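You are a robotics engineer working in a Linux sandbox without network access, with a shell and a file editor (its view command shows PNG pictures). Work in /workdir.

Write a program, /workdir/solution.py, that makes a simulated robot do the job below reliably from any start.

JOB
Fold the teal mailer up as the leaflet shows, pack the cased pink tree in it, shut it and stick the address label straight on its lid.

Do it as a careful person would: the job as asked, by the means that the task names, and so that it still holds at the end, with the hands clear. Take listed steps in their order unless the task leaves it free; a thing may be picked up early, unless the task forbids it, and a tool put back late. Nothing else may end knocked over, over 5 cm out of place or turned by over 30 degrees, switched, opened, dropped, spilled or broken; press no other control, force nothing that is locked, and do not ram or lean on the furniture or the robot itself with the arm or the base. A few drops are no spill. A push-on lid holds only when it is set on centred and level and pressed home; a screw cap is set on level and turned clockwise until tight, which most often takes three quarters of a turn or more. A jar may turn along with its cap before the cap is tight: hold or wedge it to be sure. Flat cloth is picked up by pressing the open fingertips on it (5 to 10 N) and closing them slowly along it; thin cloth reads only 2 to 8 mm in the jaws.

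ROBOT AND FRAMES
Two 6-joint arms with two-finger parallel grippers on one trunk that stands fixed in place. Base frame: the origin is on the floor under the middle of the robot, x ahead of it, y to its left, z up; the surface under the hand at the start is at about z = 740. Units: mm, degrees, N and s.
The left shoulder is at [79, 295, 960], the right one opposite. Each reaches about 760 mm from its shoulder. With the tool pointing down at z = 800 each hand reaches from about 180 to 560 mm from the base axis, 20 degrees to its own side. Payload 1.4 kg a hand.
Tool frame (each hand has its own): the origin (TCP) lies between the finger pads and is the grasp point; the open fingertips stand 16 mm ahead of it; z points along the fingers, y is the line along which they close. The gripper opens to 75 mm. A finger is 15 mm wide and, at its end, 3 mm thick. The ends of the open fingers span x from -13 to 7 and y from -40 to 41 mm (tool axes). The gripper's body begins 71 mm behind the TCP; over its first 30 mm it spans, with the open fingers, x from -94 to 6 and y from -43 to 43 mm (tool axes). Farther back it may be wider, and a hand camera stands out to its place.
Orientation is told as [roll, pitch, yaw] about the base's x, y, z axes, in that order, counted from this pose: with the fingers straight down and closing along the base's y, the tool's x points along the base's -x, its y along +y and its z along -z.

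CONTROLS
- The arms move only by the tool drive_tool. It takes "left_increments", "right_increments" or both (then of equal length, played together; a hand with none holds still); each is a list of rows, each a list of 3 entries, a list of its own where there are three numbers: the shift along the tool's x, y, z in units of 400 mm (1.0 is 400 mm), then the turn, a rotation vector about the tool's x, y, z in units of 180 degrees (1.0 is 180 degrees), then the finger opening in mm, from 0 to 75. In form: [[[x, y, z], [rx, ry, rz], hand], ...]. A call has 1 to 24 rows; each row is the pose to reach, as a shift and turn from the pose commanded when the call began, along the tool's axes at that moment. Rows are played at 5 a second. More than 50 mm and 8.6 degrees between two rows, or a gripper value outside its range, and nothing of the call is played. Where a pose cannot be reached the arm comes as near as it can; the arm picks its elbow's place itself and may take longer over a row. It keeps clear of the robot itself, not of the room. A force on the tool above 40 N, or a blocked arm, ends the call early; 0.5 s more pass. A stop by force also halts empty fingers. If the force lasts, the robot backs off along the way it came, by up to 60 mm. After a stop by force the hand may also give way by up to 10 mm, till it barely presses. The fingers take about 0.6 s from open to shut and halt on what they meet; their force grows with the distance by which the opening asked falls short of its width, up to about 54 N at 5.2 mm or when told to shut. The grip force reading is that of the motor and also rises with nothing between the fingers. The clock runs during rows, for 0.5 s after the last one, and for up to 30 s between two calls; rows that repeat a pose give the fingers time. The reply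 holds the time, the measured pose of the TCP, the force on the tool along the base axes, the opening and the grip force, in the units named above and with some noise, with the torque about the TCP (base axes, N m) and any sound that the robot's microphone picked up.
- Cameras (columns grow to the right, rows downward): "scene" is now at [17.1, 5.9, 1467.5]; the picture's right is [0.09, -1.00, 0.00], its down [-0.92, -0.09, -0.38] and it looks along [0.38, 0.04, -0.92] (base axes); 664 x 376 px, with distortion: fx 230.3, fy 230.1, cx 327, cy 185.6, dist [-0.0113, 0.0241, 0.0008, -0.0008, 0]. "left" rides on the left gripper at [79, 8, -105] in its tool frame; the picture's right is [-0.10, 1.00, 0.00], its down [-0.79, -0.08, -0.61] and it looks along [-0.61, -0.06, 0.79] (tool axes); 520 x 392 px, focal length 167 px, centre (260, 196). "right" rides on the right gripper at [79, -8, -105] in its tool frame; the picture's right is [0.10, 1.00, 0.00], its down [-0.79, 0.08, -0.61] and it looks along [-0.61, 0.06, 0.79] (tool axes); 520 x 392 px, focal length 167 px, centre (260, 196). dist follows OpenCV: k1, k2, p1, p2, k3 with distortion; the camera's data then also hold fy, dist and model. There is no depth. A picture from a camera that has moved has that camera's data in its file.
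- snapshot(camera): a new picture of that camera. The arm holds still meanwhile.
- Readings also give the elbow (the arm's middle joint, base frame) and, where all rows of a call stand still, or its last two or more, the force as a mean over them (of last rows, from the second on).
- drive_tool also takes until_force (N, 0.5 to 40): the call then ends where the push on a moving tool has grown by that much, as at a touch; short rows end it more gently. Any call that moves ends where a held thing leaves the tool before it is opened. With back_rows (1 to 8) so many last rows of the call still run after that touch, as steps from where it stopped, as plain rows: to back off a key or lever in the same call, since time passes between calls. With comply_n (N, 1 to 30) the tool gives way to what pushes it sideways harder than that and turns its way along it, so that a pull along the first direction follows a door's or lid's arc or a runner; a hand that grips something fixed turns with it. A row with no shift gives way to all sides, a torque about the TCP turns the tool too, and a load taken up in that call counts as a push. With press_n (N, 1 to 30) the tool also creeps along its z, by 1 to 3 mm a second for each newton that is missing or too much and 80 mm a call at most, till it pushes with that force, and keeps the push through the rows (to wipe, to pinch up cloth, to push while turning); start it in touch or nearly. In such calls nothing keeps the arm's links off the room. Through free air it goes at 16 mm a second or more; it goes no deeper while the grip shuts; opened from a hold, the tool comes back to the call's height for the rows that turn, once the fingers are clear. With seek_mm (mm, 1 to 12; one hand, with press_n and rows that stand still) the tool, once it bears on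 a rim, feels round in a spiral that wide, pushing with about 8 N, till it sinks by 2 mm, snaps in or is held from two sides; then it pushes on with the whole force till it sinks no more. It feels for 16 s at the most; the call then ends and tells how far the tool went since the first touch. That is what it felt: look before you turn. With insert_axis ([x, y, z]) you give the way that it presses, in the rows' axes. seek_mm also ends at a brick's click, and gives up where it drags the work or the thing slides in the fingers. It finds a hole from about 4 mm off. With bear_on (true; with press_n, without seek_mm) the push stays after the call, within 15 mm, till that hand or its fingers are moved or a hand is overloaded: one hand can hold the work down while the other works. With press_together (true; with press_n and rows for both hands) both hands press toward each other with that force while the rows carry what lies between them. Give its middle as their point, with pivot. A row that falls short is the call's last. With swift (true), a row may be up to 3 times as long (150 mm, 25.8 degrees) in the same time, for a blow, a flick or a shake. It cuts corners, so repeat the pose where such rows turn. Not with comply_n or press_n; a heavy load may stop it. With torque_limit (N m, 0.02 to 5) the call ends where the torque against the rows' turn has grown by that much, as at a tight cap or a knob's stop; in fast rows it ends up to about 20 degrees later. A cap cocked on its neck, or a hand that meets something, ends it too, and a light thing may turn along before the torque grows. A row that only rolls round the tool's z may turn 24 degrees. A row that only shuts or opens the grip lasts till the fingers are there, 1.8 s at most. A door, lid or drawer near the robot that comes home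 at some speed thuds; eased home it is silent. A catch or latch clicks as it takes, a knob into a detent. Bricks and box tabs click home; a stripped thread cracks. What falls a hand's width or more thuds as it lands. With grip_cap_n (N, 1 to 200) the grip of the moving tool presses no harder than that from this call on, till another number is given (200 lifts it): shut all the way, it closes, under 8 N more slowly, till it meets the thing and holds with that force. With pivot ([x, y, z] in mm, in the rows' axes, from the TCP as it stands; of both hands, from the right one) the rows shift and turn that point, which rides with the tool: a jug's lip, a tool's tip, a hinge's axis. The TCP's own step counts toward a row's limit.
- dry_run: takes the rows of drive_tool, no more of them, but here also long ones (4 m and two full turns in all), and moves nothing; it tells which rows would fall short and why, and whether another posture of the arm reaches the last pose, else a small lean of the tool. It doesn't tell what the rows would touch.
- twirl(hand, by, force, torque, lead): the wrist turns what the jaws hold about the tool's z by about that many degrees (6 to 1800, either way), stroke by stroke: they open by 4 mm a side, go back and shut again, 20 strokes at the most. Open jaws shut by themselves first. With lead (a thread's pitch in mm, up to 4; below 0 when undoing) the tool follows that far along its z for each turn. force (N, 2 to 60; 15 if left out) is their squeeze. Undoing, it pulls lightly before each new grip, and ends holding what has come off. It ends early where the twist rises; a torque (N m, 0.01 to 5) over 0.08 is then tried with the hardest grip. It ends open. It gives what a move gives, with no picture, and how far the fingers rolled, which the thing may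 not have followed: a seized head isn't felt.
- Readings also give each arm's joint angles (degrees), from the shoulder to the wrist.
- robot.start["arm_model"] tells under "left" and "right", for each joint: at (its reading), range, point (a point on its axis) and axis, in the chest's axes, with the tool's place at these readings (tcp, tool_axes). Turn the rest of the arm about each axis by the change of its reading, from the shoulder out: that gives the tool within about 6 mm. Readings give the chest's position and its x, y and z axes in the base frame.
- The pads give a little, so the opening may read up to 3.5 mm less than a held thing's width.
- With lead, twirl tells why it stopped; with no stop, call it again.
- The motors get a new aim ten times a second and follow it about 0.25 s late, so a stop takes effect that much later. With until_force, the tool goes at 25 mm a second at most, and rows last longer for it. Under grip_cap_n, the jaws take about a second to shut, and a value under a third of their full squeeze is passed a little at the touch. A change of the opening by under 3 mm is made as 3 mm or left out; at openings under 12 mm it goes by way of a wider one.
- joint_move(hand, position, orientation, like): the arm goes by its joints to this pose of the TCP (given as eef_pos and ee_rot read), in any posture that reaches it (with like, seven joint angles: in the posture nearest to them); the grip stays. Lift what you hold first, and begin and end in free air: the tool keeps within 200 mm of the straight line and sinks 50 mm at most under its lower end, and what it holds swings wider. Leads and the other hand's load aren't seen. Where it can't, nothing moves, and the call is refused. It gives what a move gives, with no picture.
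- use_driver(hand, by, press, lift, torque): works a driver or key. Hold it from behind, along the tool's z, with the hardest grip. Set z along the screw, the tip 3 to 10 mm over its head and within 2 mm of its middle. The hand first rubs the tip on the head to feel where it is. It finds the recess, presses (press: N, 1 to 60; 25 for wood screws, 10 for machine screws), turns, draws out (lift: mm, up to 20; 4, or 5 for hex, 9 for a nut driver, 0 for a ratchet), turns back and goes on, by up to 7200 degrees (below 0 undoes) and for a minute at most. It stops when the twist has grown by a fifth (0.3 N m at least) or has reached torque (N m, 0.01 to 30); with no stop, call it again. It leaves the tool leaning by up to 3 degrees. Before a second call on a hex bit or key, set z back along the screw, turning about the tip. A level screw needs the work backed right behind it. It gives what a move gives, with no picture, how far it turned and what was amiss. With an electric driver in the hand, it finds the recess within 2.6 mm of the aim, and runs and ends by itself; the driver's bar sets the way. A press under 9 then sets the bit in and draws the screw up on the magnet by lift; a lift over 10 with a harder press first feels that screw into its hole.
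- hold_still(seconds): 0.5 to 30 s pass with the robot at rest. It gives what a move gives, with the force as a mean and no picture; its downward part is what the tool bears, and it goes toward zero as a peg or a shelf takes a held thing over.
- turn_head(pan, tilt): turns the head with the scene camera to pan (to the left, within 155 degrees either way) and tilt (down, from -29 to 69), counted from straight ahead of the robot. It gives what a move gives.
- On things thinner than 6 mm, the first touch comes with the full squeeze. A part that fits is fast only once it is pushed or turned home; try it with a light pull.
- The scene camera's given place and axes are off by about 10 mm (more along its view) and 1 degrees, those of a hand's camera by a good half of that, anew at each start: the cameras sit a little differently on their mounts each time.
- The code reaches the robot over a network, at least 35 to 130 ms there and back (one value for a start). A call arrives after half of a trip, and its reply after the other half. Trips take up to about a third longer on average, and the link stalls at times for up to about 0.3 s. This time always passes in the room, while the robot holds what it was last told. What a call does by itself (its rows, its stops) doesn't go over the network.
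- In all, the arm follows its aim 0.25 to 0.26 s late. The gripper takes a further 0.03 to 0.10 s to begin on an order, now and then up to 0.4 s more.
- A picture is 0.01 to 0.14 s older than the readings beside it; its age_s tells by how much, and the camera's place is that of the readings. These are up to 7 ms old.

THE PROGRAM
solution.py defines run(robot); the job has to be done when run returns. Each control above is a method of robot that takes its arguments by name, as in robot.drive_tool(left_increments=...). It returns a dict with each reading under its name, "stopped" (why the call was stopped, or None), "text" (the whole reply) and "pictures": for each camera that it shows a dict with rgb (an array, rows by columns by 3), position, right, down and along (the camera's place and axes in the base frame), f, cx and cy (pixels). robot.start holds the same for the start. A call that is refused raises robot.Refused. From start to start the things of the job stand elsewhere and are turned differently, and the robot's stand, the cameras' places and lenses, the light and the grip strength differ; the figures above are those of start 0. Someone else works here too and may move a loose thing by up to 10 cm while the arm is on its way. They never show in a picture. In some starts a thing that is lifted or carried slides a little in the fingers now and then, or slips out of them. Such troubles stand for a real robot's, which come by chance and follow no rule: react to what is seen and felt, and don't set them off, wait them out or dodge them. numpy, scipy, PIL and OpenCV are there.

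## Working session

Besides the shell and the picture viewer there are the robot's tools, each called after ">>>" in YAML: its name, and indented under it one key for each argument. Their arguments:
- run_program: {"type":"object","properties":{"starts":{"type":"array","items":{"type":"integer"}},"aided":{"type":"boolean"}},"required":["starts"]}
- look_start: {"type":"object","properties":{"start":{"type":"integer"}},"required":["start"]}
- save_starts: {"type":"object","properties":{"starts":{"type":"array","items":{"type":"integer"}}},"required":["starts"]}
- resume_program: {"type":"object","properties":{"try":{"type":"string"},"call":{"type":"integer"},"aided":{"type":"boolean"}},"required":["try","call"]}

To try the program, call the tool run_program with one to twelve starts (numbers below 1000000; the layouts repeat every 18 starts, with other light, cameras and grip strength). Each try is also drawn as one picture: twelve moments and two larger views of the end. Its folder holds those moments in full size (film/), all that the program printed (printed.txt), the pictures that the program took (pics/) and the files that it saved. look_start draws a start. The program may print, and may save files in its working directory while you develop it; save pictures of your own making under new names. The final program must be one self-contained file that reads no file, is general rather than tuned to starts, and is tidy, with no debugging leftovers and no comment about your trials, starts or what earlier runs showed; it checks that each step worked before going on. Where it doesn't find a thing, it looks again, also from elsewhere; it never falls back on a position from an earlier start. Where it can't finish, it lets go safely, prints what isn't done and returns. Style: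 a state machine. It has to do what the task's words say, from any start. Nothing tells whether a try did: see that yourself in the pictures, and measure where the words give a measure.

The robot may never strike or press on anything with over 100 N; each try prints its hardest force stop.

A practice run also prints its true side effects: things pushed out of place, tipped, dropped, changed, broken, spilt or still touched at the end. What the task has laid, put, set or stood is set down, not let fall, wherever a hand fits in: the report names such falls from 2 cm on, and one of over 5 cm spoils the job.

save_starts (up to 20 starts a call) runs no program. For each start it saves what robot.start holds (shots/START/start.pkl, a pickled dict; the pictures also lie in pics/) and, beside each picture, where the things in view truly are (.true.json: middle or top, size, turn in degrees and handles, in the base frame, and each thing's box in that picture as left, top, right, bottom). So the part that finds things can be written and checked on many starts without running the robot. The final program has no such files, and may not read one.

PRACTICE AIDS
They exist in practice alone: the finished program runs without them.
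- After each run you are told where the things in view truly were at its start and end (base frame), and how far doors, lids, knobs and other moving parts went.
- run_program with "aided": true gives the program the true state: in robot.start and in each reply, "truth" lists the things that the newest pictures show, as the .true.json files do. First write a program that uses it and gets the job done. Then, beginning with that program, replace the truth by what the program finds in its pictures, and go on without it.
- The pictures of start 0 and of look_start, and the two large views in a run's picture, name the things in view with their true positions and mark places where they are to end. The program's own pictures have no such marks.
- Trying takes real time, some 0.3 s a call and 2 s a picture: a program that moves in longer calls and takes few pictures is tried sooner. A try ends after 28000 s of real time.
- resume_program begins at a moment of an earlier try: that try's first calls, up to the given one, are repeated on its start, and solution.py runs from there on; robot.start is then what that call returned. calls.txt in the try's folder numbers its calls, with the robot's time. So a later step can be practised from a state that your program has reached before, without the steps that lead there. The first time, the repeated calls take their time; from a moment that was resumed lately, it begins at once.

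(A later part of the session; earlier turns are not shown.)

View /workdir/w/z0.png

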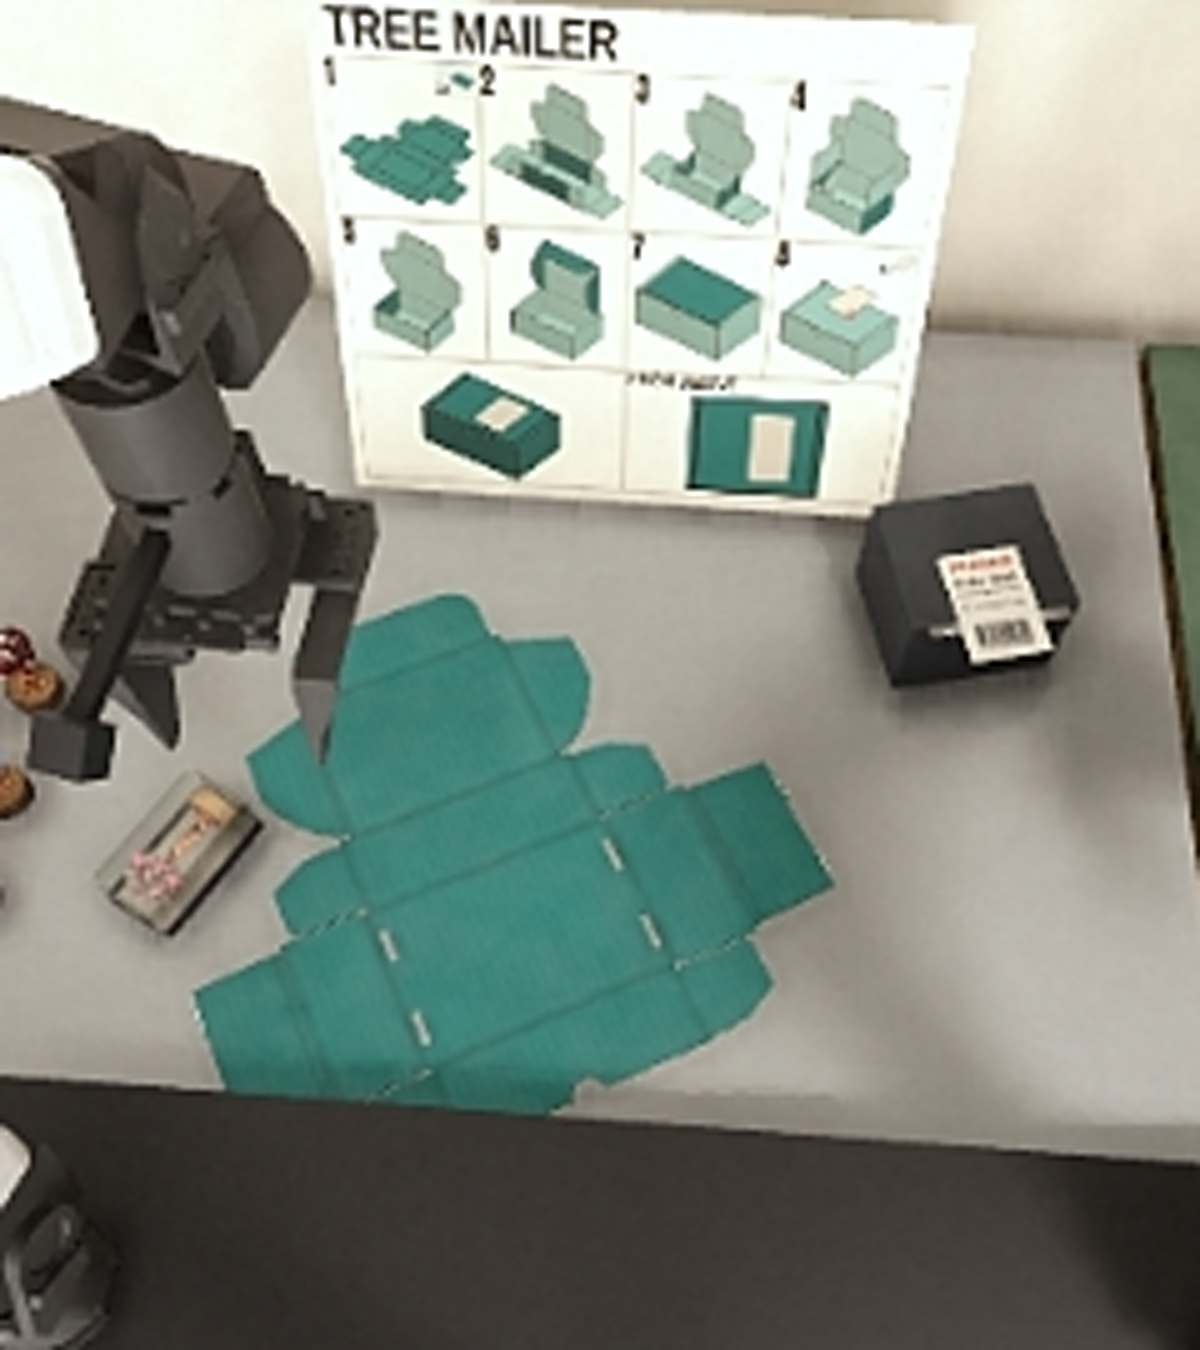

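View /workdir/w/scenes0.png

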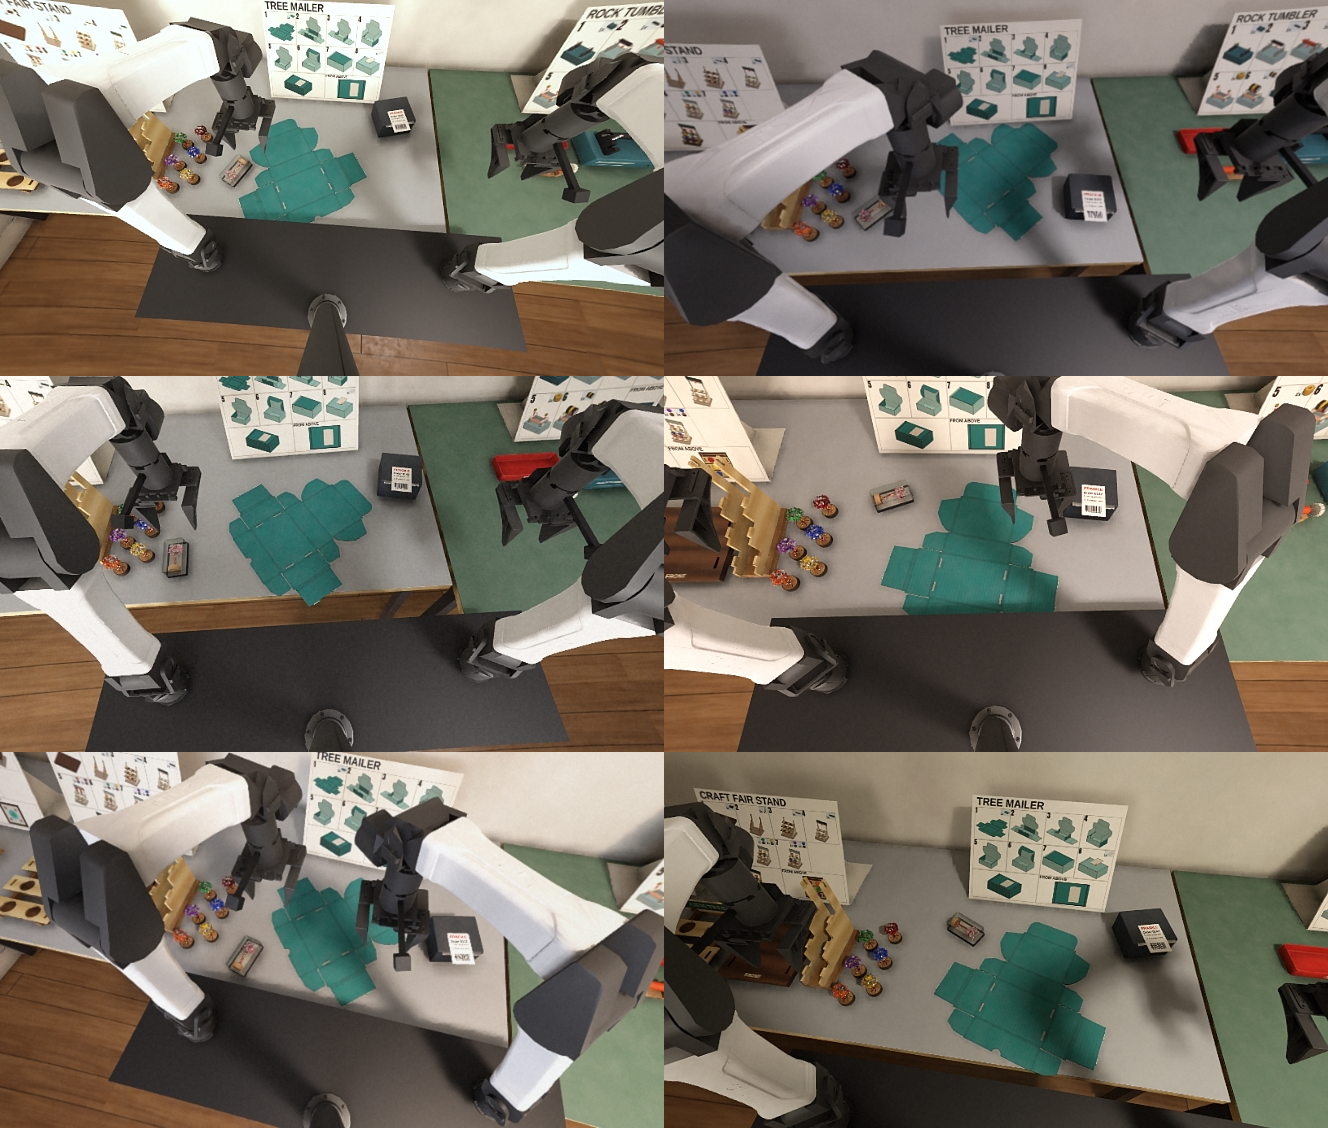

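View /workdir/w/scenes1.png

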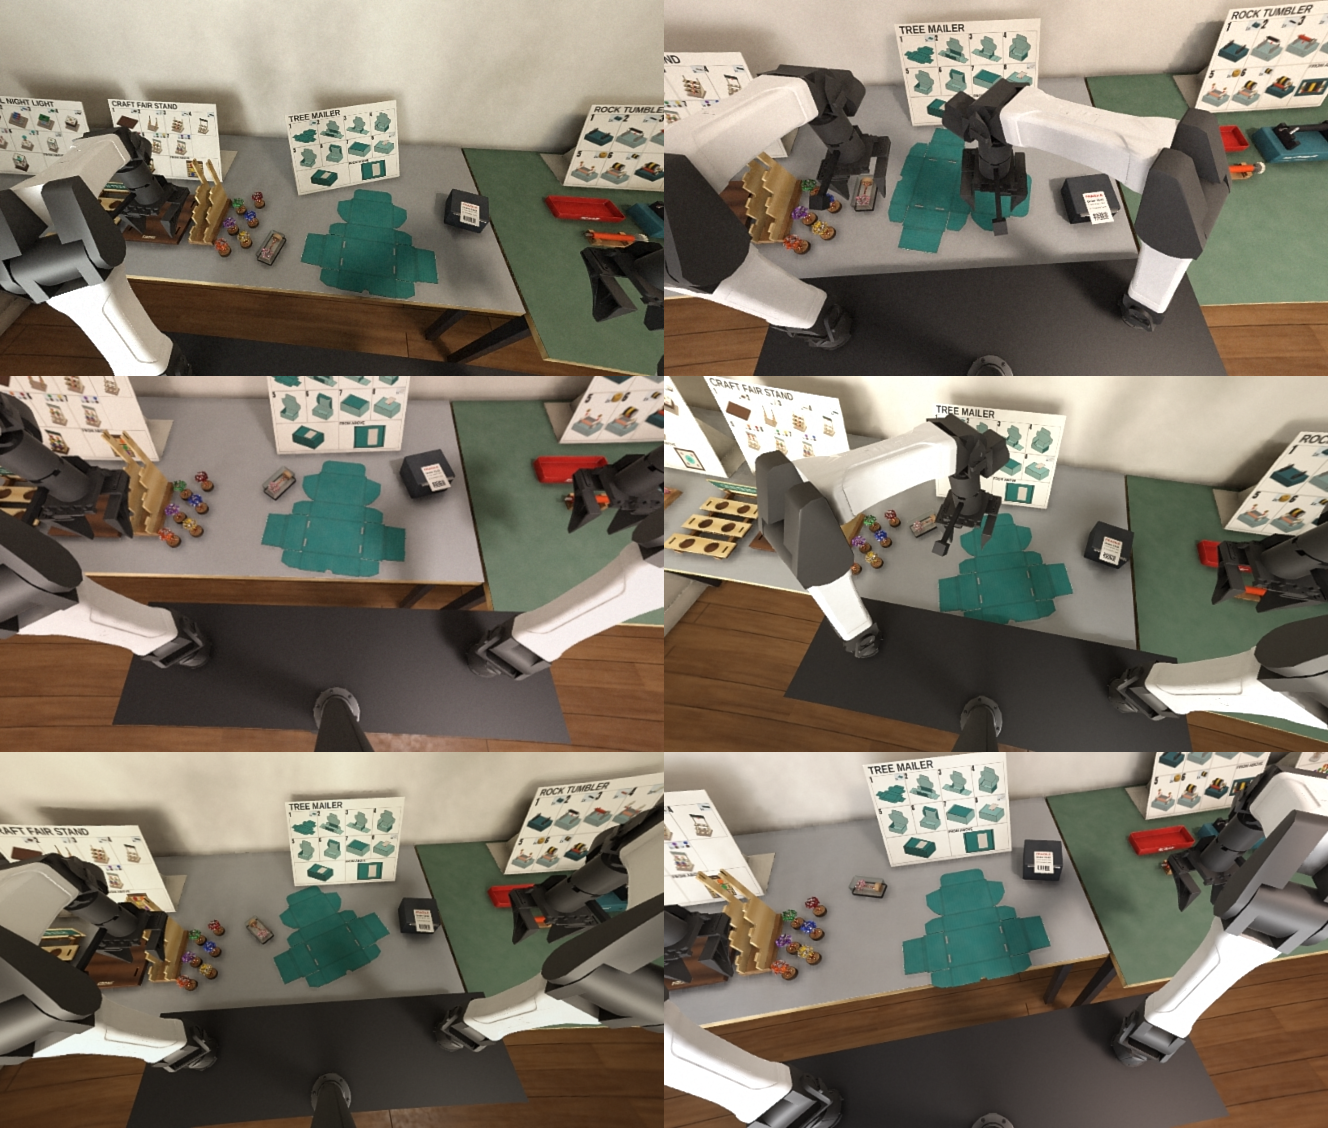

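View /workdir/w/scenes2.png

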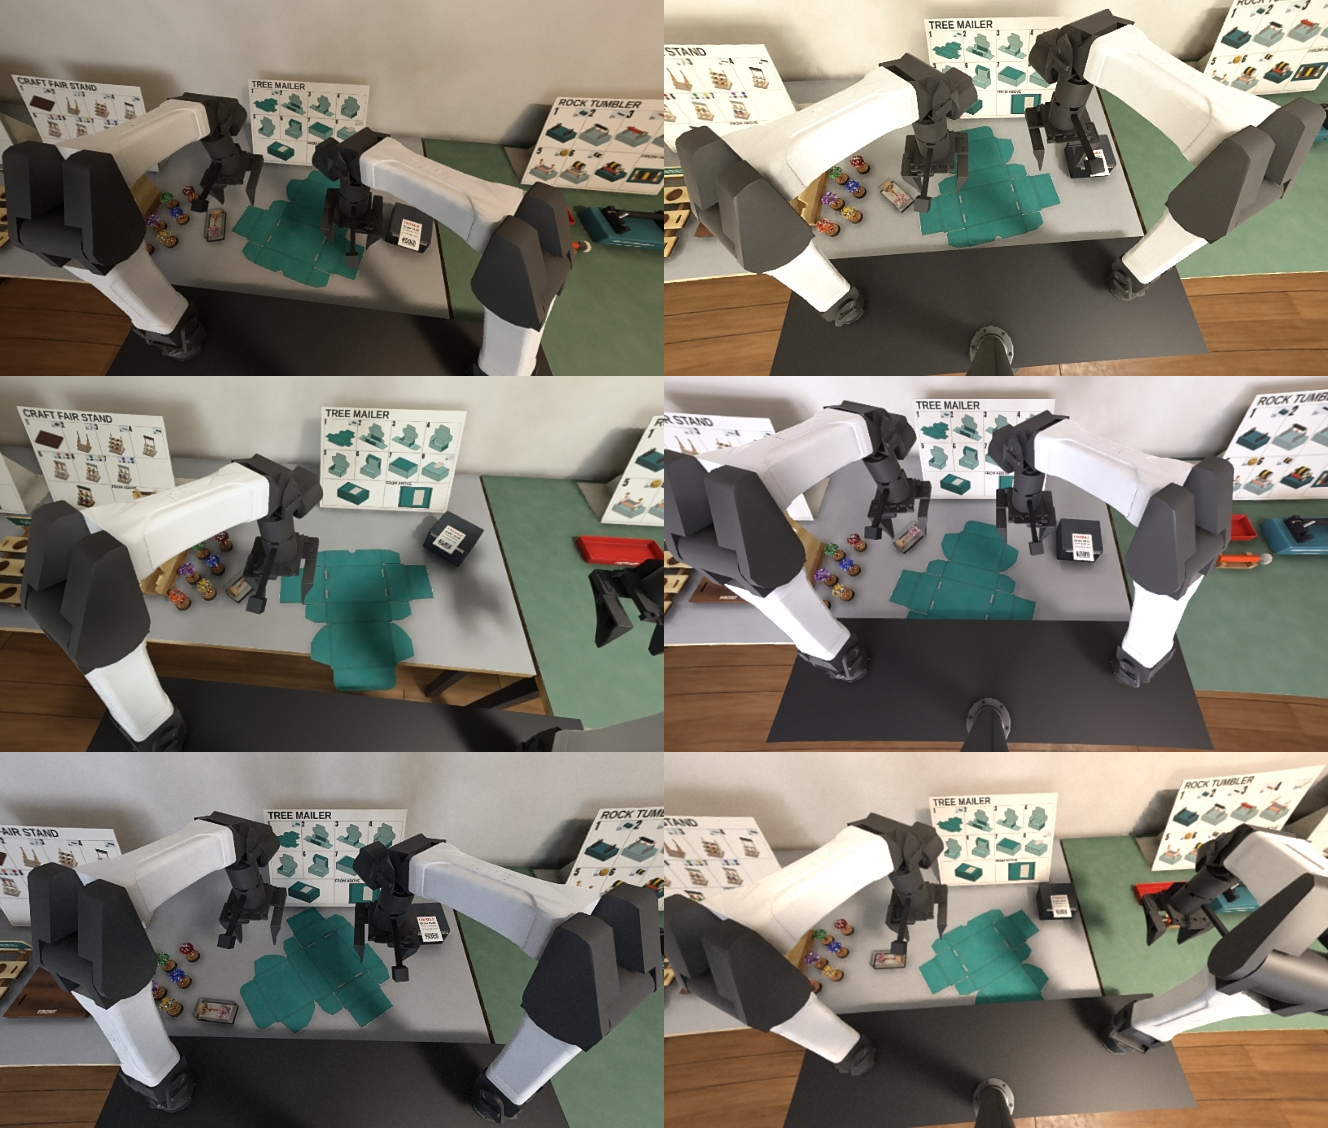

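```bash
cd /workdir; python3 -c "
import json,pickle,numpy as np
for i in range(18):
    th={}
    for c in ['scene','left','right']:
        for t in json.load(open(f'shots/{i}/pics/000_{c}.true.json'))['things']: th[t['name']]=t
    d=pickle.load(open(f'shots/{i}/start.pkl','rb'))
    m=th['teal mailer']; t=th.get('cased pink tree'); l=th.get('address label')
    print(i,'M',m['centre'],m['size'],m['yaw'],'T',t and (t['centre'],t['size'],t['yaw']),'L',l and (l['centre'],l['size'],l['yaw'],l['tilt']))
    print('    ',d['left_eef_pos'],d['right_eef_pos'],d['chest position'],d['head pan, tilt'],d['pictures']['scene']['f'],d['pictures']['left']['f'],d['pictures']['right']['f'],[n for n in th if not n.startswith('teal')], th.get('teal mailer inside'))
"
```

```text
0 M [306.0, 104.0, 741.0] [176.0, 118.0, 3.0] -61.0 T ([344.0, 336.0, 760.0], [100.0, 52.0, 41.0], 153.0) L ([546.0, -200.0, 815.0], [56.0, 86.0, 0.0], -76.0, 0)
     [324.3, 225.7, 955.5] [294.9, -410.3, 953.6] [-0.0, -0.0, 960.1] [5.4, 67.5] 230.3 167.2 167.2 ['cased pink tree', 'address label', 'yellow citrine tree'] {'name': 'teal mailer inside', 'top': [310.0, 106.0, 743.0], 'size': [132.0, 91.0], 'yaw': -61.0}
1 M [480.0, 21.0, 741.0] [176.0, 118.0, 3.0] -140.0 T ([381.0, 323.0, 760.0], [100.0, 52.0, 41.0], 133.0) L ([351.0, -277.0, 815.0], [56.0, 86.0, 0.0], -95.0, 0)
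     [250.9, 105.3, 1020.8] [270.8, -455.1, 1011.8] [-0.1, -0.1, 960.1] [-1.8, 59.6] 287.0 167.2 167.2 ['cased pink tree', 'address label', 'label feeder', 'yellow citrine tree', 'blue sodalite tree'] {'name': 'teal mailer inside', 'top': [483.0, 18.0, 743.0], 'size': [132.0, 91.0], 'yaw': -140.0}
2 M [439.0, 99.0, 741.0] [176.0, 118.0, 3.0] -147.0 T ([390.0, 389.0, 760.0], [100.0, 52.0, 41.0], 6.0) L ([575.0, -251.0, 815.0], [56.0, 86.0, 0.0], -101.0, 0)
     [367.0, 300.3, 953.6] [288.4, -422.3, 953.1] [-0.1, 0.1, 960.0] [-4.2, 64.7] 295.4 167.2 167.2 ['cased pink tree', 'address label', 'yellow citrine tree', 'blue sodalite tree', 'orange carnelian tree', 'purple amethyst tree', 'red garnet tree'] {'name': 'teal mailer inside', 'top': [441.0, 96.0, 743.0], 'size': [132.0, 91.0], 'yaw': -147.0}
3 M [270.0, 54.0, 741.0] [176.0, 118.0, 3.0] -103.0 T ([506.0, 261.0, 760.0], [100.0, 52.0, 41.0], -71.0) L ([443.0, -250.0, 815.0], [56.0, 86.0, 0.0], -97.0, 0)
     [245.4, 483.0, 1015.5] [324.1, -80.5, 955.9] [-0.2, 0.0, 960.0] [-1.0, 68.8] 314.1 167.2 167.2 ['cased pink tree', 'address label', 'orange carnelian tree', 'yellow citrine tree', 'purple amethyst tree', 'stepped side'] {'name': 'teal mailer inside', 'top': [274.0, 53.0, 743.0], 'size': [132.0, 91.0], 'yaw': -103.0}
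4 M [387.0, 115.0, 741.0] [176.0, 118.0, 3.0] -139.0 T ([266.0, 305.0, 760.0], [100.0, 52.0, 41.0], -13.0) L ([396.0, -253.0, 815.0], [56.0, 86.0, 0.0], -78.0, 0)
     [329.0, 217.4, 985.1] [270.8, -36.4, 992.9] [-0.2, 0.1, 960.0] [13.2, 63.1] 288.7 167.2 167.2 ['cased pink tree', 'address label', 'yellow citrine tree', 'blue sodalite tree'] {'name': 'teal mailer inside', 'top': [389.0, 112.0, 743.0], 'size': [132.0, 91.0], 'yaw': -139.0}
5 M [355.0, 7.0, 741.0] [176.0, 118.0, 3.0] -108.0 T ([573.0, 179.0, 760.0], [100.0, 52.0, 41.0], -118.0) L ([573.0, -325.0, 815.0], [56.0, 86.0, 0.0], -76.0, 0)
     [269.1, 449.5, 1002.1] [253.7, -477.8, 954.8] [-0.0, -0.0, 959.9] [9.1, 54.3] 317.3 167.2 167.2 ['cased pink tree', 'address label', 'orange carnelian tree', 'yellow citrine tree', 'purple amethyst tree', 'stepped side', 'blue sodalite tree', 'slotted block', 'green aventurine tree', 'red garnet tree', 'walnut stand base'] {'name': 'teal mailer inside', 'top': [359.0, 5.0, 743.0], 'size': [132.0, 91.0], 'yaw': -108.0}
6 M [447.0, -77.0, 741.0] [176.0, 118.0, 3.0] -94.0 T ([443.0, 235.0, 760.0], [100.0, 52.0, 41.0], 163.0) L ([593.0, -402.0, 815.0], [56.0, 86.0, 0.0], -106.0, 0)
     [358.7, 476.0, 954.2] [233.6, -498.7, 1004.7] [-0.3, 0.0, 960.1] [5.7, 47.2] 259.6 167.2 167.2 ['cased pink tree', 'address label', 'orange carnelian tree', 'purple amethyst tree', 'stepped side', 'yellow citrine tree', 'slotted block', 'blue sodalite tree', 'green aventurine tree', 'walnut stand base', 'red garnet tree'] {'name': 'teal mailer inside', 'top': [451.0, -77.0, 743.0], 'size': [132.0, 91.0], 'yaw': -94.0}
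7 M [450.0, 137.0, 741.0] [176.0, 118.0, 3.0] 168.0 T ([419.0, 338.0, 760.0], [100.0, 52.0, 41.0], 178.0) L ([310.0, -298.0, 815.0], [56.0, 86.0, 0.0], -86.0, 0)
     [309.6, 244.8, 955.7] [269.4, -33.0, 955.3] [0.1, -0.0, 960.0] [-3.9, 60.9] 286.8 167.2 167.2 ['cased pink tree', 'address label', 'yellow citrine tree', 'blue sodalite tree'] {'name': 'teal mailer inside', 'top': [450.0, 133.0, 743.0], 'size': [132.0, 91.0], 'yaw': 168.0}
8 M [401.0, 14.0, 741.0] [176.0, 118.0, 3.0] -96.0 T ([578.0, 191.0, 760.0], [100.0, 52.0, 41.0], 142.0) L ([566.0, -280.0, 815.0], [56.0, 86.0, 0.0], -73.0, 0)
     [263.8, 457.2, 996.6] [321.9, -530.1, 955.4] [-0.0, 0.1, 959.9] [2.4, 68.1] 275.8 167.2 167.2 ['cased pink tree', 'address label', 'orange carnelian tree', 'yellow citrine tree', 'purple amethyst tree', 'blue sodalite tree', 'stepped side', 'slotted block', 'green aventurine tree', 'new roller', 'roller cradle', 'red garnet tree'] {'name': 'teal mailer inside', 'top': [405.0, 14.0, 743.0], 'size': [132.0, 91.0], 'yaw': -96.0}
9 M [308.0, -2.0, 741.0] [176.0, 118.0, 3.0] -71.0 T ([478.0, 314.0, 760.0], [100.0, 52.0, 41.0], 134.0) L ([460.0, -307.0, 815.0], [56.0, 86.0, 0.0], -102.0, 0)
     [313.9, 111.6, 978.5] [262.2, -464.3, 1009.4] [0.1, -0.1, 960.0] [10.0, 64.1] 246.1 167.2 167.2 ['cased pink tree', 'address label'] {'name': 'teal mailer inside', 'top': [311.0, -1.0, 743.0], 'size': [132.0, 91.0], 'yaw': -71.0}
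10 M [387.0, -41.0, 741.0] [176.0, 118.0, 3.0] -67.0 T ([461.0, 225.0, 760.0], [100.0, 52.0, 41.0], -138.0) L ([425.0, -353.0, 815.0], [56.0, 86.0, 0.0], -96.0, 0)
     [281.1, 439.2, 954.4] [241.1, -486.9, 1013.5] [-0.1, -0.0, 960.0] [-3.3, 62.0] 229.7 167.2 167.2 ['cased pink tree', 'address label', 'orange carnelian tree', 'purple amethyst tree', 'yellow citrine tree', 'stepped side', 'blue sodalite tree', 'green aventurine tree', 'slotted block', 'red garnet tree', 'walnut stand base', 'label feeder'] {'name': 'teal mailer inside', 'top': [391.0, -39.0, 743.0], 'size': [132.0, 91.0], 'yaw': -67.0}
11 M [420.0, -34.0, 741.0] [176.0, 118.0, 3.0] -88.0 T ([680.0, 275.0, 760.0], [100.0, 52.0, 41.0], 71.0) L ([625.0, -283.0, 815.0], [56.0, 86.0, 0.0], -104.0, 0)
     [336.2, 512.7, 955.6] [316.1, -535.1, 956.1] [-0.0, -0.0, 959.9] [-9.7, 61.5] 293.9 167.2 167.2 ['cased pink tree', 'address label', 'orange carnelian tree', 'yellow citrine tree', 'purple amethyst tree', 'stepped side', 'blue sodalite tree', 'slotted block', 'green aventurine tree', 'red garnet tree', 'walnut stand base', 'new roller', 'roller cradle'] {'name': 'teal mailer inside', 'top': [424.0, -34.0, 743.0], 'size': [132.0, 91.0], 'yaw': -88.0}
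12 M [362.0, 139.0, 741.0] [176.0, 118.0, 3.0] -105.0 T ([374.0, 405.0, 760.0], [100.0, 52.0, 41.0], -164.0) L ([383.0, -198.0, 815.0], [56.0, 86.0, 0.0], -103.0, 0)
     [353.9, 270.5, 955.6] [272.5, -12.7, 954.9] [-0.1, -0.1, 959.9] [6.3, 54.1] 250.5 167.2 167.2 ['cased pink tree', 'address label'] {'name': 'teal mailer inside', 'top': [366.0, 138.0, 743.0], 'size': [132.0, 91.0], 'yaw': -105.0}
13 M [325.0, -19.0, 741.0] [176.0, 118.0, 3.0] -81.0 T ([364.0, 259.0, 760.0], [100.0, 52.0, 41.0], -135.0) L ([397.0, -340.0, 815.0], [56.0, 86.0, 0.0], -90.0, 0)
     [261.4, 78.2, 984.0] [292.8, -161.3, 1012.1] [0.0, 0.1, 959.8] [-4.3, 63.5] 268.3 167.2 167.2 ['cased pink tree', 'address label'] {'name': 'teal mailer inside', 'top': [329.0, -18.0, 743.0], 'size': [132.0, 91.0], 'yaw': -81.0}
14 M [479.0, -22.0, 741.0] [176.0, 118.0, 3.0] 97.0 T ([442.0, 285.0, 760.0], [100.0, 52.0, 41.0], -33.0) L ([602.0, -275.0, 815.0], [56.0, 86.0, 0.0], -126.0, 0)
     [311.5, 122.8, 955.4] [258.9, -468.6, 987.7] [0.0, -0.0, 960.0] [6.0, 55.2] 302.4 167.2 167.2 ['cased pink tree', 'address label', 'yellow citrine tree', 'blue sodalite tree'] {'name': 'teal mailer inside', 'top': [475.0, -22.0, 743.0], 'size': [132.0, 91.0], 'yaw': 97.0}
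15 M [241.0, 85.0, 741.0] [176.0, 118.0, 3.0] -104.0 T ([451.0, 269.0, 760.0], [100.0, 52.0, 41.0], -39.0) L ([389.0, -267.0, 815.0], [56.0, 86.0, 0.0], -94.0, 0)
     [343.9, 193.7, 954.7] [325.6, -74.0, 955.0] [-0.1, -0.2, 959.9] [-0.2, 64.7] 254.6 167.2 167.2 ['cased pink tree', 'address label'] {'name': 'teal mailer inside', 'top': [245.0, 84.0, 743.0], 'size': [132.0, 91.0], 'yaw': -104.0}
16 M [423.0, -4.0, 741.0] [176.0, 118.0, 3.0] 34.0 T ([251.0, 308.0, 760.0], [100.0, 52.0, 41.0], -95.0) L ([489.0, -280.0, 815.0], [56.0, 86.0, 0.0], -86.0, 0)
     [355.9, 170.2, 955.3] [313.3, -107.8, 954.7] [-0.1, -0.1, 959.9] [1.8, 57.9] 274.2 167.2 167.2 ['cased pink tree', 'address label'] {'name': 'teal mailer inside', 'top': [421.0, -1.0, 743.0], 'size': [132.0, 91.0], 'yaw': 34.0}
17 M [374.0, 12.0, 741.0] [176.0, 118.0, 3.0] 119.0 T ([347.0, 313.0, 760.0], [100.0, 52.0, 41.0], 89.0) L ([480.0, -263.0, 815.0], [56.0, 86.0, 0.0], -91.0, 0)
     [302.6, 139.5, 986.9] [268.8, -458.0, 954.3] [-0.1, -0.0, 960.0] [-4.1, 62.5] 240.7 167.2 167.2 ['cased pink tree', 'address label', 'new roller', 'roller cradle'] {'name': 'teal mailer inside', 'top': [371.0, 10.0, 743.0], 'size': [132.0, 91.0], 'yaw': 119.0}
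```

```bash
cd /workdir; python3 -c "
import json,pickle,numpy as np
from collections import defaultdict
acc=defaultdict(list)
for i in range(18):
    th={}
    for c in ['scene','left','right']:
        for t in json.load(open(f'shots/{i}/pics/000_{c}.true.json'))['things']: th[t['name']]=t
    m=th['teal mailer']; a=np.radians(m['yaw']); R=np.array([[np.cos(a),np.sin(a),0],[-np.sin(a),np.cos(a),0],[0,0,1]]); c=np.array(m['centre'])
    for n,t in th.items():
        if 'pivot' in t:
            acc[n].append(np.r_[R@(np.array(t['centre'])-c),R@(np.array(t['pivot'])-c),R@np.array(t['axis']), R@(np.array(t['handles'][0])-c) if 'handles' in t else [0,0,0]])
        if 'inside' in n: acc[n].append(np.r_[R@(np.array(t['top'])-c)])
np.set_printoptions(precision=1,suppress=True,linewidth=200)
for n,v in sorted(acc.items()): print(n,len(v),np.mean(v,0),np.std(v,0).max())
"
```

```text
teal mailer back wall 11 [-0.2 88.2  0.   0.  59.   0.   1.   0.   0.   0.   0.   0. ] 0.5275043867498139
teal mailer front wall 10 [ -0.2 -87.7   0.   -0.2 -59.    0.   -1.   -0.    0.    0.    0.    0. ] 0.49149522239111737
teal mailer inside 18 [-0.  4.  2.] 0.3570349102676881
teal mailer left back ear 6 [-111.    86.6    0.   -85.    88.7    0.    -0.     1.     0.  -132.2   82.9    0. ] 0.7529808723422858
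teal mailer left front ear 8 [-111.2  -86.7    0.   -84.9  -88.8    0.     0.     1.     0.  -131.9  -82.9    0. ] 0.7405323051663413
teal mailer left inner wall 10 [-181.9    0.1    0.  -153.     0.     0.     0.     1.     0.  -202.3   -0.     0. ] 0.9901537664198531
teal mailer left lid wing 6 [ -98.5  175.9    0.   -77.1  172.8    0.    -0.     1.     0.  -118.4  188.2    0. ] 0.8117551932184001
teal mailer left outer wall 9 [-117.4    0.1    0.   -88.3   -0.     0.     0.     1.     0.     0.     0.     0. ] 0.6410275384933528
teal mailer left wall top 8 [-149.8    0.1    0.  -146.2    0.2    0.    -0.     1.     0.     0.     0.     0. ] 1.0003518657506791
teal mailer lid 8 [ -0.4 174.4   0.   -0.1 117.1   0.    1.    0.    0.    0.    0.    0. ] 0.6301591197775458
teal mailer right back ear 12 [110.8  87.    0.   84.7  88.9   0.    0.   -1.    0.  131.7  83.1   0. ] 0.6540019105723912
teal mailer right front ear 10 [111.  -86.6   0.   84.9 -88.6   0.    0.   -1.    0.  131.8 -82.6   0. ] 0.7736313258145772
teal mailer right inner wall 11 [181.7   0.4   0.  153.1   0.3   0.    0.   -1.    0.  202.5   0.4   0. ] 0.7413952310946427
teal mailer right lid wing 7 [ 97.5 176.2   0.   76.4 173.1   0.    0.   -1.    0.  117.2 188.4   0. ] 0.549916616025847
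teal mailer right outer wall 11 [117.6   0.3   0.   88.4   0.1   0.    0.   -1.    0.    0.    0.    0. ] 0.5781201576676221
teal mailer right wall top 9 [149.9   0.4   0.  146.2   0.5   0.    0.   -1.    0.    0.    0.    0. ] 0.5949479885154965
teal mailer tuck flap 5 [ -0.4 257.2   0.   -0.3 231.5   0.    1.    0.    0.   -0.3 274.7   0. ] 1.3380056161188405
```

>>> look_start:
  start: 14

```text
time_s: 0.0
left_eef_pos: [311.5, 122.8, 955.4]
left_ee_rot: [0.1, -0.2, 0.0]
left_ft_force: [-0.5, 0.3, 0.7]
left_wrist_torque: [0.03, -0.03, -0.04]
left_finger_gap: 74.9
left_grasp_force: 0.1
left_joint angles: [31.0, 15.9, 0.0, 91.9, 72.0, 90.1, 31.1]
left_elbow: [139.1, 252.0, 1213.8]
right_eef_pos: [258.9, -468.6, 987.7]
right_ee_rot: [-0.7, 0.0, 0.1]
right_ft_force: [0.6, 0.1, -0.1]
right_wrist_torque: [-0.02, 0.0, -0.01]
right_finger_gap: 74.9
right_grasp_force: 0.2
right_joint angles: [-34.4, 4.7, 0.0, 98.0, 76.9, 90.6, -34.5]
right_elbow: [94.0, -324.0, 1223.0]
chest position: [0.0, -0.0, 960.0]
chest axes: [[1.0, 0.0, 0.0], [0.0, 1.0, 0.0], [0.0, 0.0, 1.0]]
head pan, tilt: [6.0, 55.2]
pictures: runs/002_start14/pics/000_scene.png, runs/002_start14/pics/000_right.png, runs/002_start14/pics/000_left.png
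```

```bash
cd /workdir; cat > solution.py <<'EOF'
import numpy as np, os, sys, time
from scipy.spatial.transform import Rotation as Rot
R0=np.diag([-1.,1,-1])
def rot(rpy): return Rot.from_euler('xyz',rpy,degrees=True).as_matrix()@R0
def run(robot):
    print(os.getcwd(), os.listdir('.'), [a for a in dir(robot) if not a.startswith('_')])
    s=robot.start
    print(s.keys())
    r=robot.drive_tool(left_increments=[[[0,0,0],[0,0,0],75]]*2)
    print(r['text'], r.keys(), r['pictures'].keys())
    r=robot.drive_tool(left_increments=[[[0,0,-0.05*k],[0,0,0],75] for k in (1,2,3)])
    print(r['text'], r.keys(), r['pictures'].keys())
    r=robot.dry_run(left_increments=[[[-0.5*k,0,0],[0,0,0],75] for k in (1,2,3)])
    print(r)
    r=robot.joint_move(hand='left',position=[400,250,1000],orientation=[0,0,0])
    print(r['text'])
    r=robot.snapshot(camera='left')
    print(r['text'],r.keys(), r['pictures'].keys())
    r=robot.turn_head(pan=0,tilt=55)
    print(r['text'], r['pictures'].keys())
    r=robot.hold_still(seconds=1)
    print(r['text'])
    print(r.get('truth'))
EOF
```

```text
(no output)
```

>>> run_program:
  starts: [8]
  aided: true

```text
start 8: the program ran to its end; ended at 6 s after 7 calls; force stops 0; side effects: none; picture: runs/003_start8/film.png
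truly, at the start (base frame, mm): teal mailer middle [401.0, 14.0, 741.0], turned -96.0 degrees; cased pink tree middle [578.0, 191.0, 760.0], turned 142.0 degrees; teal mailer inside top [405.0, 14.0, 743.0], turned -96.0 degrees; address label middle [566.0, -280.0, 815.0], turned -73.0 degrees; orange carnelian tree middle [371.0, 485.0, 772.0], turned -90.0 degrees; yellow citrine tree middle [406.0, 425.0, 772.0], turned -90.0 degrees; purple amethyst tree middle [451.0, 485.0, 772.0], turned -90.0 degrees; blue sodalite tree middle [486.0, 425.0, 772.0], turned -90.0 degrees; stepped side middle [483.0, 551.0, 850.0], turned -90.0 degrees; stepped side middle [483.0, 599.0, 850.0], turned -90.0 degrees; slotted block middle [484.0, 575.0, 750.0], turned -90.0 degrees; green aventurine tree middle [536.0, 485.0, 772.0], turned -90.0 degrees; new roller middle [531.0, -750.0, 766.0], turned -90.0 degrees; roller cradle middle [531.0, -745.0, 752.0], turned -90.0 degrees; red garnet tree middle [571.0, 425.0, 772.0], turned -90.0 degrees; teal mailer left inner wall middle [421.0, 195.0, 741.0], turned to 0.0 degrees (shut 90.0, open 0.0)
truly, at the end (base frame, mm): teal mailer middle [401.0, 14.0, 741.0], turned -96.0 degrees; cased pink tree middle [578.0, 191.0, 760.0], turned 142.0 degrees; teal mailer inside top [405.0, 14.0, 743.0], turned -96.0 degrees; address label middle [566.0, -280.0, 815.0], turned -73.0 degrees; teal mailer left inner wall middle [421.0, 195.0, 741.0], turned to 0.0 degrees (shut 90.0, open 0.0); teal mailer left wall top middle [417.0, 163.0, 741.0], turned to 0.0 degrees (shut 90.0, open 0.0); teal mailer left outer wall middle [414.0, 131.0, 741.0], turned to -0.0 degrees (shut 90.0, open 0.0); yellow citrine tree middle [406.0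, 425.0, 772.0], turned -90.0 degrees; teal mailer left front ear middle [327.0, 134.0, 741.0], turned to -0.0 degrees (shut 90.0, open 0.0); blue sodalite tree middle [486.0, 425.0, 772.0], turned -90.0 degrees; teal mailer left back ear middle [499.0, 115.0, 741.0], turned to 0.0 degrees (shut 90.0, open 0.0); orange carnelian tree middle [371.0, 485.0, 772.0], turned -90.0 degrees; purple amethyst tree middle [451.0, 485.0, 772.0], turned -90.0 degrees; red garnet tree middle [571.0, 425.0, 772.0], turned -90.0 degrees; teal mailer front wall middle [314.0, 24.0, 741.0], turned to 0.0 degrees (shut 90.0, open 0.0); green aventurine tree middle [536.0, 485.0, 772.0], turned -90.0 degrees
truly, parts that move: teal mailer left inner wall turns from 90 (shut) to 0 (open) degrees: 0 at the start, 0 to 0 on the way, 0 at the end; teal mailer left wall top turns from 90 (shut) to 0 (open) degrees: 0 at the start, 0 to 0 on the way, 0 at the end; teal mailer left outer wall turns from 90 (shut) to 0 (open) degrees: -0 at the start, -0 to -0 on the way, -0 at the end; teal mailer left front ear turns from 90 (shut) to 0 (open) degrees: -0 at the start, -0 to -0 on the way, -0 at the end; teal mailer left back ear turns from 90 (shut) to 0 (open) degrees: 0 at the start, 0 to 0 on the way, 0 at the end; teal mailer front wall turns from 90 (shut) to 0 (open) degrees: 0 at the start, 0 to 0 on the way, 0 at the end; teal mailer left lid wing turns from 90 (shut) to 0 (open) degrees: 0 at the start, 0 to 0 on the way, 0 at the end
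ink tree', 'centre': [578.0, 191.0, 760.0], 'size': [100.0, 52.0, 41.0], 'yaw': 142.0, 'tilt': 0, 'foot_top_z': [740.0, 781.0]}, {'name': 'teal mailer inside', 'top': [405.0, 14.0, 743.0], 'size': [132.0, 91.0], 'yaw': -96.0}, {'name': 'address label', 'centre': [566.0, -280.0, 815.0], 'size': [56.0, 86.0, 0.0], 'yaw': -73.0, 'tilt': 0, 'foot_top_z': [814.0, 816.0]}, {'name': 'teal mailer left inner wall', 'centre': [421.0, 195.0, 741.0], 'handles': [[423.0, 215.0, 741.0]], 'moves': 'turns', 'axis': [0.99, -0.11, 0.0], 'pivot': [418.0, 166.0, 741.0], 'now': 0.0, 'shut_open': [90.0, 0.0]}, {'name': 'teal mailer left wall top', 'centre': [417.0, 163.0, 741.0], 'moves': 'turns', 'axis': [0.99, -0.11, 0.0], 'pivot': [417.0, 160.0, 741.0], 'now': 0.0, 'shut_open': [90.0, 0.0]}, {'name': 'teal mailer left outer wall', 'centre': [414.0, 131.0, 741.0], 'moves': 'turns', 'axis': [0.99, -0.11, 0.0], 'pivot': [411.0, 102.0, 741.0], 'now': -0.0, 'shut_open': [90.0, 0.0]}, {'name': 'yellow citrine tree', 'centre': [406.0, 425.0, 772.0], 'size': [42.0, 42.0, 63.0], 'yaw': -90.0, 'tilt': 0, 'foot_top_z': [740.0, 803.0]}, {'name': 'teal mailer left front ear', 'centre': [327.0, 134.0, 741.0], 'handles': [[333.0, 154.0, 741.0]], 'moves': 'turns', 'axis': [0.99, -0.11, 0.0], 'pivot': [322.0, 108.0, 741.0], 'now': -0.0, 'shut_open': [90.0, 0.0]}, {'name': 'blue sodalite tree', 'centre': [486.0, 425.0, 772.0], 'size': [42.0, 42.0, 63.0], 'yaw': -90.0, 'tilt': 0, 'foot_top_z': [740.0, 803.0]}, {'name': 'teal mailer left back ear', 'centre': [499.0, 115.0, 741.0], 'handles': [[498.0, 136.0, 741.0]], 'moves': 'turns', 'axis': [0.99, -0.11, 0.0], 'pivot': [499.0, 89.0, 741.0], 'now': 0.0, 'shut_open': [90.0, 0.0]}, {'name': 'orange carnelian tree', 'centre': [371.0, 485.0, 772.0], 'size': [42.0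, 42.0, 63.0], 'yaw': -90.0, 'tilt': 0, 'foot_top_z': [740.0, 803.0]}, {'name': 'purple amethyst tree', 'centre': [451.0, 485.0, 772.0], 'size': [42.0, 42.0, 63.0], 'yaw': -90.0, 'tilt': 0, 'foot_top_z': [740.0, 803.0]}, {'name': 'red garnet tree', 'centre': [571.0, 425.0, 772.0], 'size': [42.0, 42.0, 63.0], 'yaw': -90.0, 'tilt': 0, 'foot_top_z': [740.0, 803.0]}, {'name': 'teal mailer front wall', 'centre': [314.0, 24.0, 741.0], 'moves': 'turns', 'axis': [0.11, 0.99, 0.0], 'pivot': [342.0, 21.0, 741.0], 'now': 0.0, 'shut_open': [90.0, 0.0]}, {'name': 'green aventurine tree', 'centre': [536.0, 485.0, 772.0], 'size': [42.0, 42.0, 63.0], 'yaw': -90.0, 'tilt': 0, 'foot_top_z': [740.0, 803.0]}]
```

```bash
cd /workdir; ls -R runs/003_start8; cut -c1-600 runs/003_start8/printed.txt; cat runs/003_start8/calls.txt | cut -c1-300
```

```text
runs/003_start8:
calls.txt
film
film.png
pics
printed.txt
solution.py

runs/003_start8/film:
00_0s.png
01_0s.png
02_0s.png
03_6s.png
04_6s.png
05_6s.png
06_6s.png
07_6s.png
08_6s.png
09_6s.png
10_6s.png
11_6s.png

runs/003_start8/pics:
000_left.json
000_left.png
000_right.json
000_right.png
000_scene.json
000_scene.png
005_left.json
005_left.png
/workdir/runs/003_start8 ['.link', 'solution.py', 'printed.txt', 'pics'] ['Refused', 'start']
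dict_keys(['stopped', 'text', 'time_s', 'left_eef_pos', 'left_ee_rot', 'left_ft_force', 'left_wrist_torque', 'left_finger_gap', 'left_grasp_force', 'left_joint angles', 'left_elbow', 'right_eef_pos', 'right_ee_rot', 'right_ft_force', 'right_wrist_torque', 'right_finger_gap', 'right_grasp_force', 'right_joint angles', 'right_elbow', 'chest position', 'chest axes', 'head pan, tilt', 'truth', 'pictures', 'arm_model'])
time_s: 1.0
left_eef_pos: [263.8, 457.3, 996.6]
left_ee_rot: [0.8, -0.1, 0.1]
left_ft_force: [-0.1, 0.7, -0.2]
left_mean force: [0.34, -0.18, 0.1]
left_wrist_torque: [0.0, -0.01, 0.04]
left_finger_gap: 75.0
left_grasp_force: 0.0
left_joint angles: [-32.0, 4.3, 0.0, 96.3, 78.9, 90.7, -32.0]
left_elbow: [94.2, 320.7, 1223.0]
right_eef_pos: [321.8, -530.1, 955.4]
right_ee_rot: [-0.8, 0.1, -0.1]
right_ft_force: [0.1, -0.4, -0.3]
right_mean force: [0.12, 0.2, -0.17]
right_wrist_torque: [0.0, -0.01, 0.01]
right_finger_gap: 75.0
right_grasp_force: 0.1
right_joint angles: [-36.7, 24.3, 0.0, 80.5, 74.7, 90.7, -36.6]
right_elbow: [163.2, -377.0, 1200.9]
left joints allow a turn about the tool's z of: [80.0, -160.0]
chest position: [-0.0, 0.1, 959.9]
chest axes: [[1.0, 0.0, 0.0], [0.0, 1.0, 0.0], [0.0, 0.0, 1.0]]
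head pan, tilt: [2.4, 68.1] dict_keys(['stopped', 'text', 'time_s', 'left_eef_pos', 'left_ee_rot', 'left_ft_force', 'left_mean force', 'left_wrist_torque', 'left_finger_gap', 'left_grasp_force', 'left_joint angles', 'left_elbow', 'right_eef_pos', 'right_ee_rot', 'right_ft_force', 'right_mean force', 'right_wrist_torque', 'right_finger_gap', 'right_grasp_force', 'right_joint angles', 'right_elbow', "left joints allow a turn about the tool's z of", 'chest position', 'chest axes', 'head pan, tilt', 'truth', 'pictures']) dict_keys([])
time_s: 2.1
left_eef_pos: [263.0, 456.6, 1035.5]
left_ee_rot: [0.9, -0.2, 0.1]
left_ft_force: [-1.6, -1.4, -1.0]
left_wrist_torque: [0.06, -0.01, -0.02]
left_finger_gap: 75.0
left_grasp_force: 0.1
left_joint angles: [-32.0, 5.1, 0.0, 86.6, 87.7, 90.7, -31.9]
left_elbow: [96.8, 323.2, 1222.8]
left hand out of reach, approached as far as the arm can: row 3 (row 3: joint 4 at its end (1 is at the shoulder); short by 22.0 mm and 0.0 degrees)
right_eef_pos: [321.8, -530.1, 955.4]
right_ee_rot: [-0.8, 0.1, -0.1]
right_ft_force: [-0.3, -0.5, 1.1]
right_wrist_torque: [0.0, -0.01, -0.01]
right_finger_gap: 75.0
right_grasp_force: 0.0
right_joint angles: [-36.7, 24.3, 0.0, 80.5, 74.7, 90.7, -36.6]
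right_elbow: [163.2, -377.0, 1200.9]
left joints allow a turn about the tool's z of: [90.0, -160.0]
chest position: [-0.0, 0.1, 959.9]
chest axes: [[1.0, 0.0, 0.0], [0.0, 1.0, 0.0], [0.0, 0.0, 1.0]]
head pan, tilt: [2.4, 68.1] dict_keys(['stopped', 'text', 'time_s', 'left_eef_pos', 'left_ee_rot', 'left_ft_force', 'left_wrist_torque', 'left_finger_gap', 'left_grasp_force', 'left_joint angles', 'left_elbow', 'left hand out of reach, approached as far as the arm can', 'right_eef_pos', 'right_ee_rot', 'right_ft_force', 'right_wrist_torque', 'right_finger_gap', 'right_grasp_force', 'right_joint angles', 'right_elbow', "left joints allow a turn about the tool's z of", 'chest position', 'chest axes', 'head pan, tilt', 'truth', 'pictures']) dict_keys([])
{'stopped': None, 'text': 'left hand would fall short: row 1, 2, 3 (row 1: joint 4 at its end (1 is at the shoulder); short by 171.0 mm and 0.0 degrees; no clear posture reaches the last pose from here)', 'left hand would fall short': 'row 1, 2, 3 (row 1: joint 4 at its end (1 is at the shoulder); short by 171.0 mm and 0.0 degrees; no clear posture reaches the last pose from here)', 'truth': [{'name': 'teal mailer', 'centre': [401.0, 14.0, 741.0], 'size': [176.0, 118.0, 3.0], 'yaw': -96.0, 'tilt': 0, 'foot_top_z': [740.0, 743.0]}, {'name': 'cased pink tree', 'centre': [578.0, 191.0, 760.0], 's
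time_s: 3.4
left_eef_pos: [399.6, 247.7, 1001.4]
left_ee_rot: [0.0, -0.5, -0.4]
left_ft_force: [-7.3, 0.5, -3.3]
left_wrist_torque: [0.02, -0.03, 0.0]
left_finger_gap: 75.0
left_grasp_force: 0.1
left_joint angles: [7.8, 26.3, 0.0, 67.1, 86.1, 90.0, 7.4]
left_elbow: [196.1, 280.9, 1196.9]
right_eef_pos: [321.7, -530.3, 955.4]
right_ee_rot: [-0.8, 0.1, -0.1]
right_ft_force: [0.2, 0.7, -0.4]
right_wrist_torque: [-0.01, -0.01, 0.0]
right_finger_gap: 75.0
right_grasp_force: 0.0
right_joint angles: [-36.7, 24.3, 0.0, 80.5, 74.7, 90.7, -36.6]
right_elbow: [163.2, -377.0, 1200.9]
chest position: [-0.0, -0.0, 959.9]
chest axes: [[1.0, -0.0001, 0.0], [0.0001, 1.0, 0.0], [0.0, 0.0, 1.0]]
head pan, tilt: [2.4, 68.1]
taken dict_keys(['stopped', 'text', 'taken', 'truth', 'pictures']) dict_keys(['left'])
time_s: 4.7
left_eef_pos: [399.6, 249.2, 1000.4]
left_ee_rot: [0.0, -0.2, -0.1]
left_ft_force: [-1.6, 0.1, -1.4]
left_wrist_torque: [-0.01, -0.02, -0.02]
left_finger_gap: 75.0
left_grasp_force: 0.1
left_joint angles: [7.6, 26.6, 0.0, 67.0, 86.3, 90.0, 7.4]
left_elbow: [197.0, 282.0, 1195.9]
right_eef_pos: [321.9, -530.1, 955.4]
right_ee_rot: [-0.8, 0.1, -0.1]
right_ft_force: [-1.3, -0.1, -0.1]
right_wrist_torque: [0.0, 0.02, -0.01]
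right_finger_gap: 75.0
right_grasp_force: 0.0
right_joint angles: [-36.7, 24.3, 0.0, 80.5, 74.7, 90.7, -36.6]
right_elbow: [163.2, -377.0, 1200.9]
chest position: [-0.0, 0.1, 959.9]
chest axes: [[1.0, 0.0, 0.0], [0.0, 1.0, 0.0], [0.0, 0.0, 1.0]]
head pan, tilt: [0.0, 55.1] dict_keys([])
time_s: 6.2
left_eef_pos: [399.7, 249.2, 1000.4]
left_ee_rot: [0.0, -0.2, -0.1]
left_ft_force: [-1.7, -0.9, -1.1]
left_mean force: [-1.72, -0.28, -1.06]
left_wrist_torque: [-0.01, -0.01, -0.02]
left_finger_gap: 75.0
left_grasp_force: 0.0
left_joint angles: [7.6, 26.6, 0.0, 67.0, 86.3, 90.0, 7.4]
left_elbow: [197.0, 282.0, 1195.9]
right_eef_pos: [321.9, -530.1, 955.4]
right_ee_rot: [-0.8, 0.1, -0.1]
right_ft_force: [0.6, 0.4, -0.1]
right_mean force: [-0.11, -0.01, 0.1]
right_wrist_torque: [0.04, 0.03, 0.01]
right_finger_gap: 75.0
right_grasp_force: 0.1
right_joint angles: [-36.7, 24.3, 0.0, 80.5, 74.7, 90.7, -36.6]
right_elbow: [163.2, -377.0, 1200.9]
chest position: [-0.0, 0.1, 959.9]
chest axes: [[1.0, 0.0, 0.0], [0.0, 1.0, 0.0], [0.0, 0.0, 1.0]]
head pan, tilt: [0.0, 55.0]
[{'name': 'teal mailer', 'centre': [401.0, 14.0, 741.0], 'size': [176.0, 118.0, 3.0], 'yaw': -96.0, 'tilt': 0, 'foot_top_z': [740.0, 743.0]}, {'name': 'cased pink tree', 'centre': [578.0, 191.0, 760.0], 'size': [100.0, 52.0, 41.0], 'yaw': 142.0, 'tilt': 0, 'foot_top_z': [740.0, 781.0]}, {'name': 'teal mailer inside', 'top': [405.0, 14.0, 743.0], 'size': [132.0, 91.0], 'yaw': -96.0}, {'name': 'address label', 'centre': [566.0, -280.0, 815.0], 'size': [56.0, 86.0, 0.0], 'yaw': -73.0, 'tilt': 0, 'foot_top_z': [814.0, 816.0]}, {'name': 'teal mailer left inner wall', 'centre': [421.0, 195.0, 741.0]
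1 1.0 s drive_tool
2 2.1 s drive_tool
3 2.2 s dry_run
4 3.4 s joint_move
5 3.4 s snapshot
6 4.7 s turn_head
7 6.2 s hold_still
```

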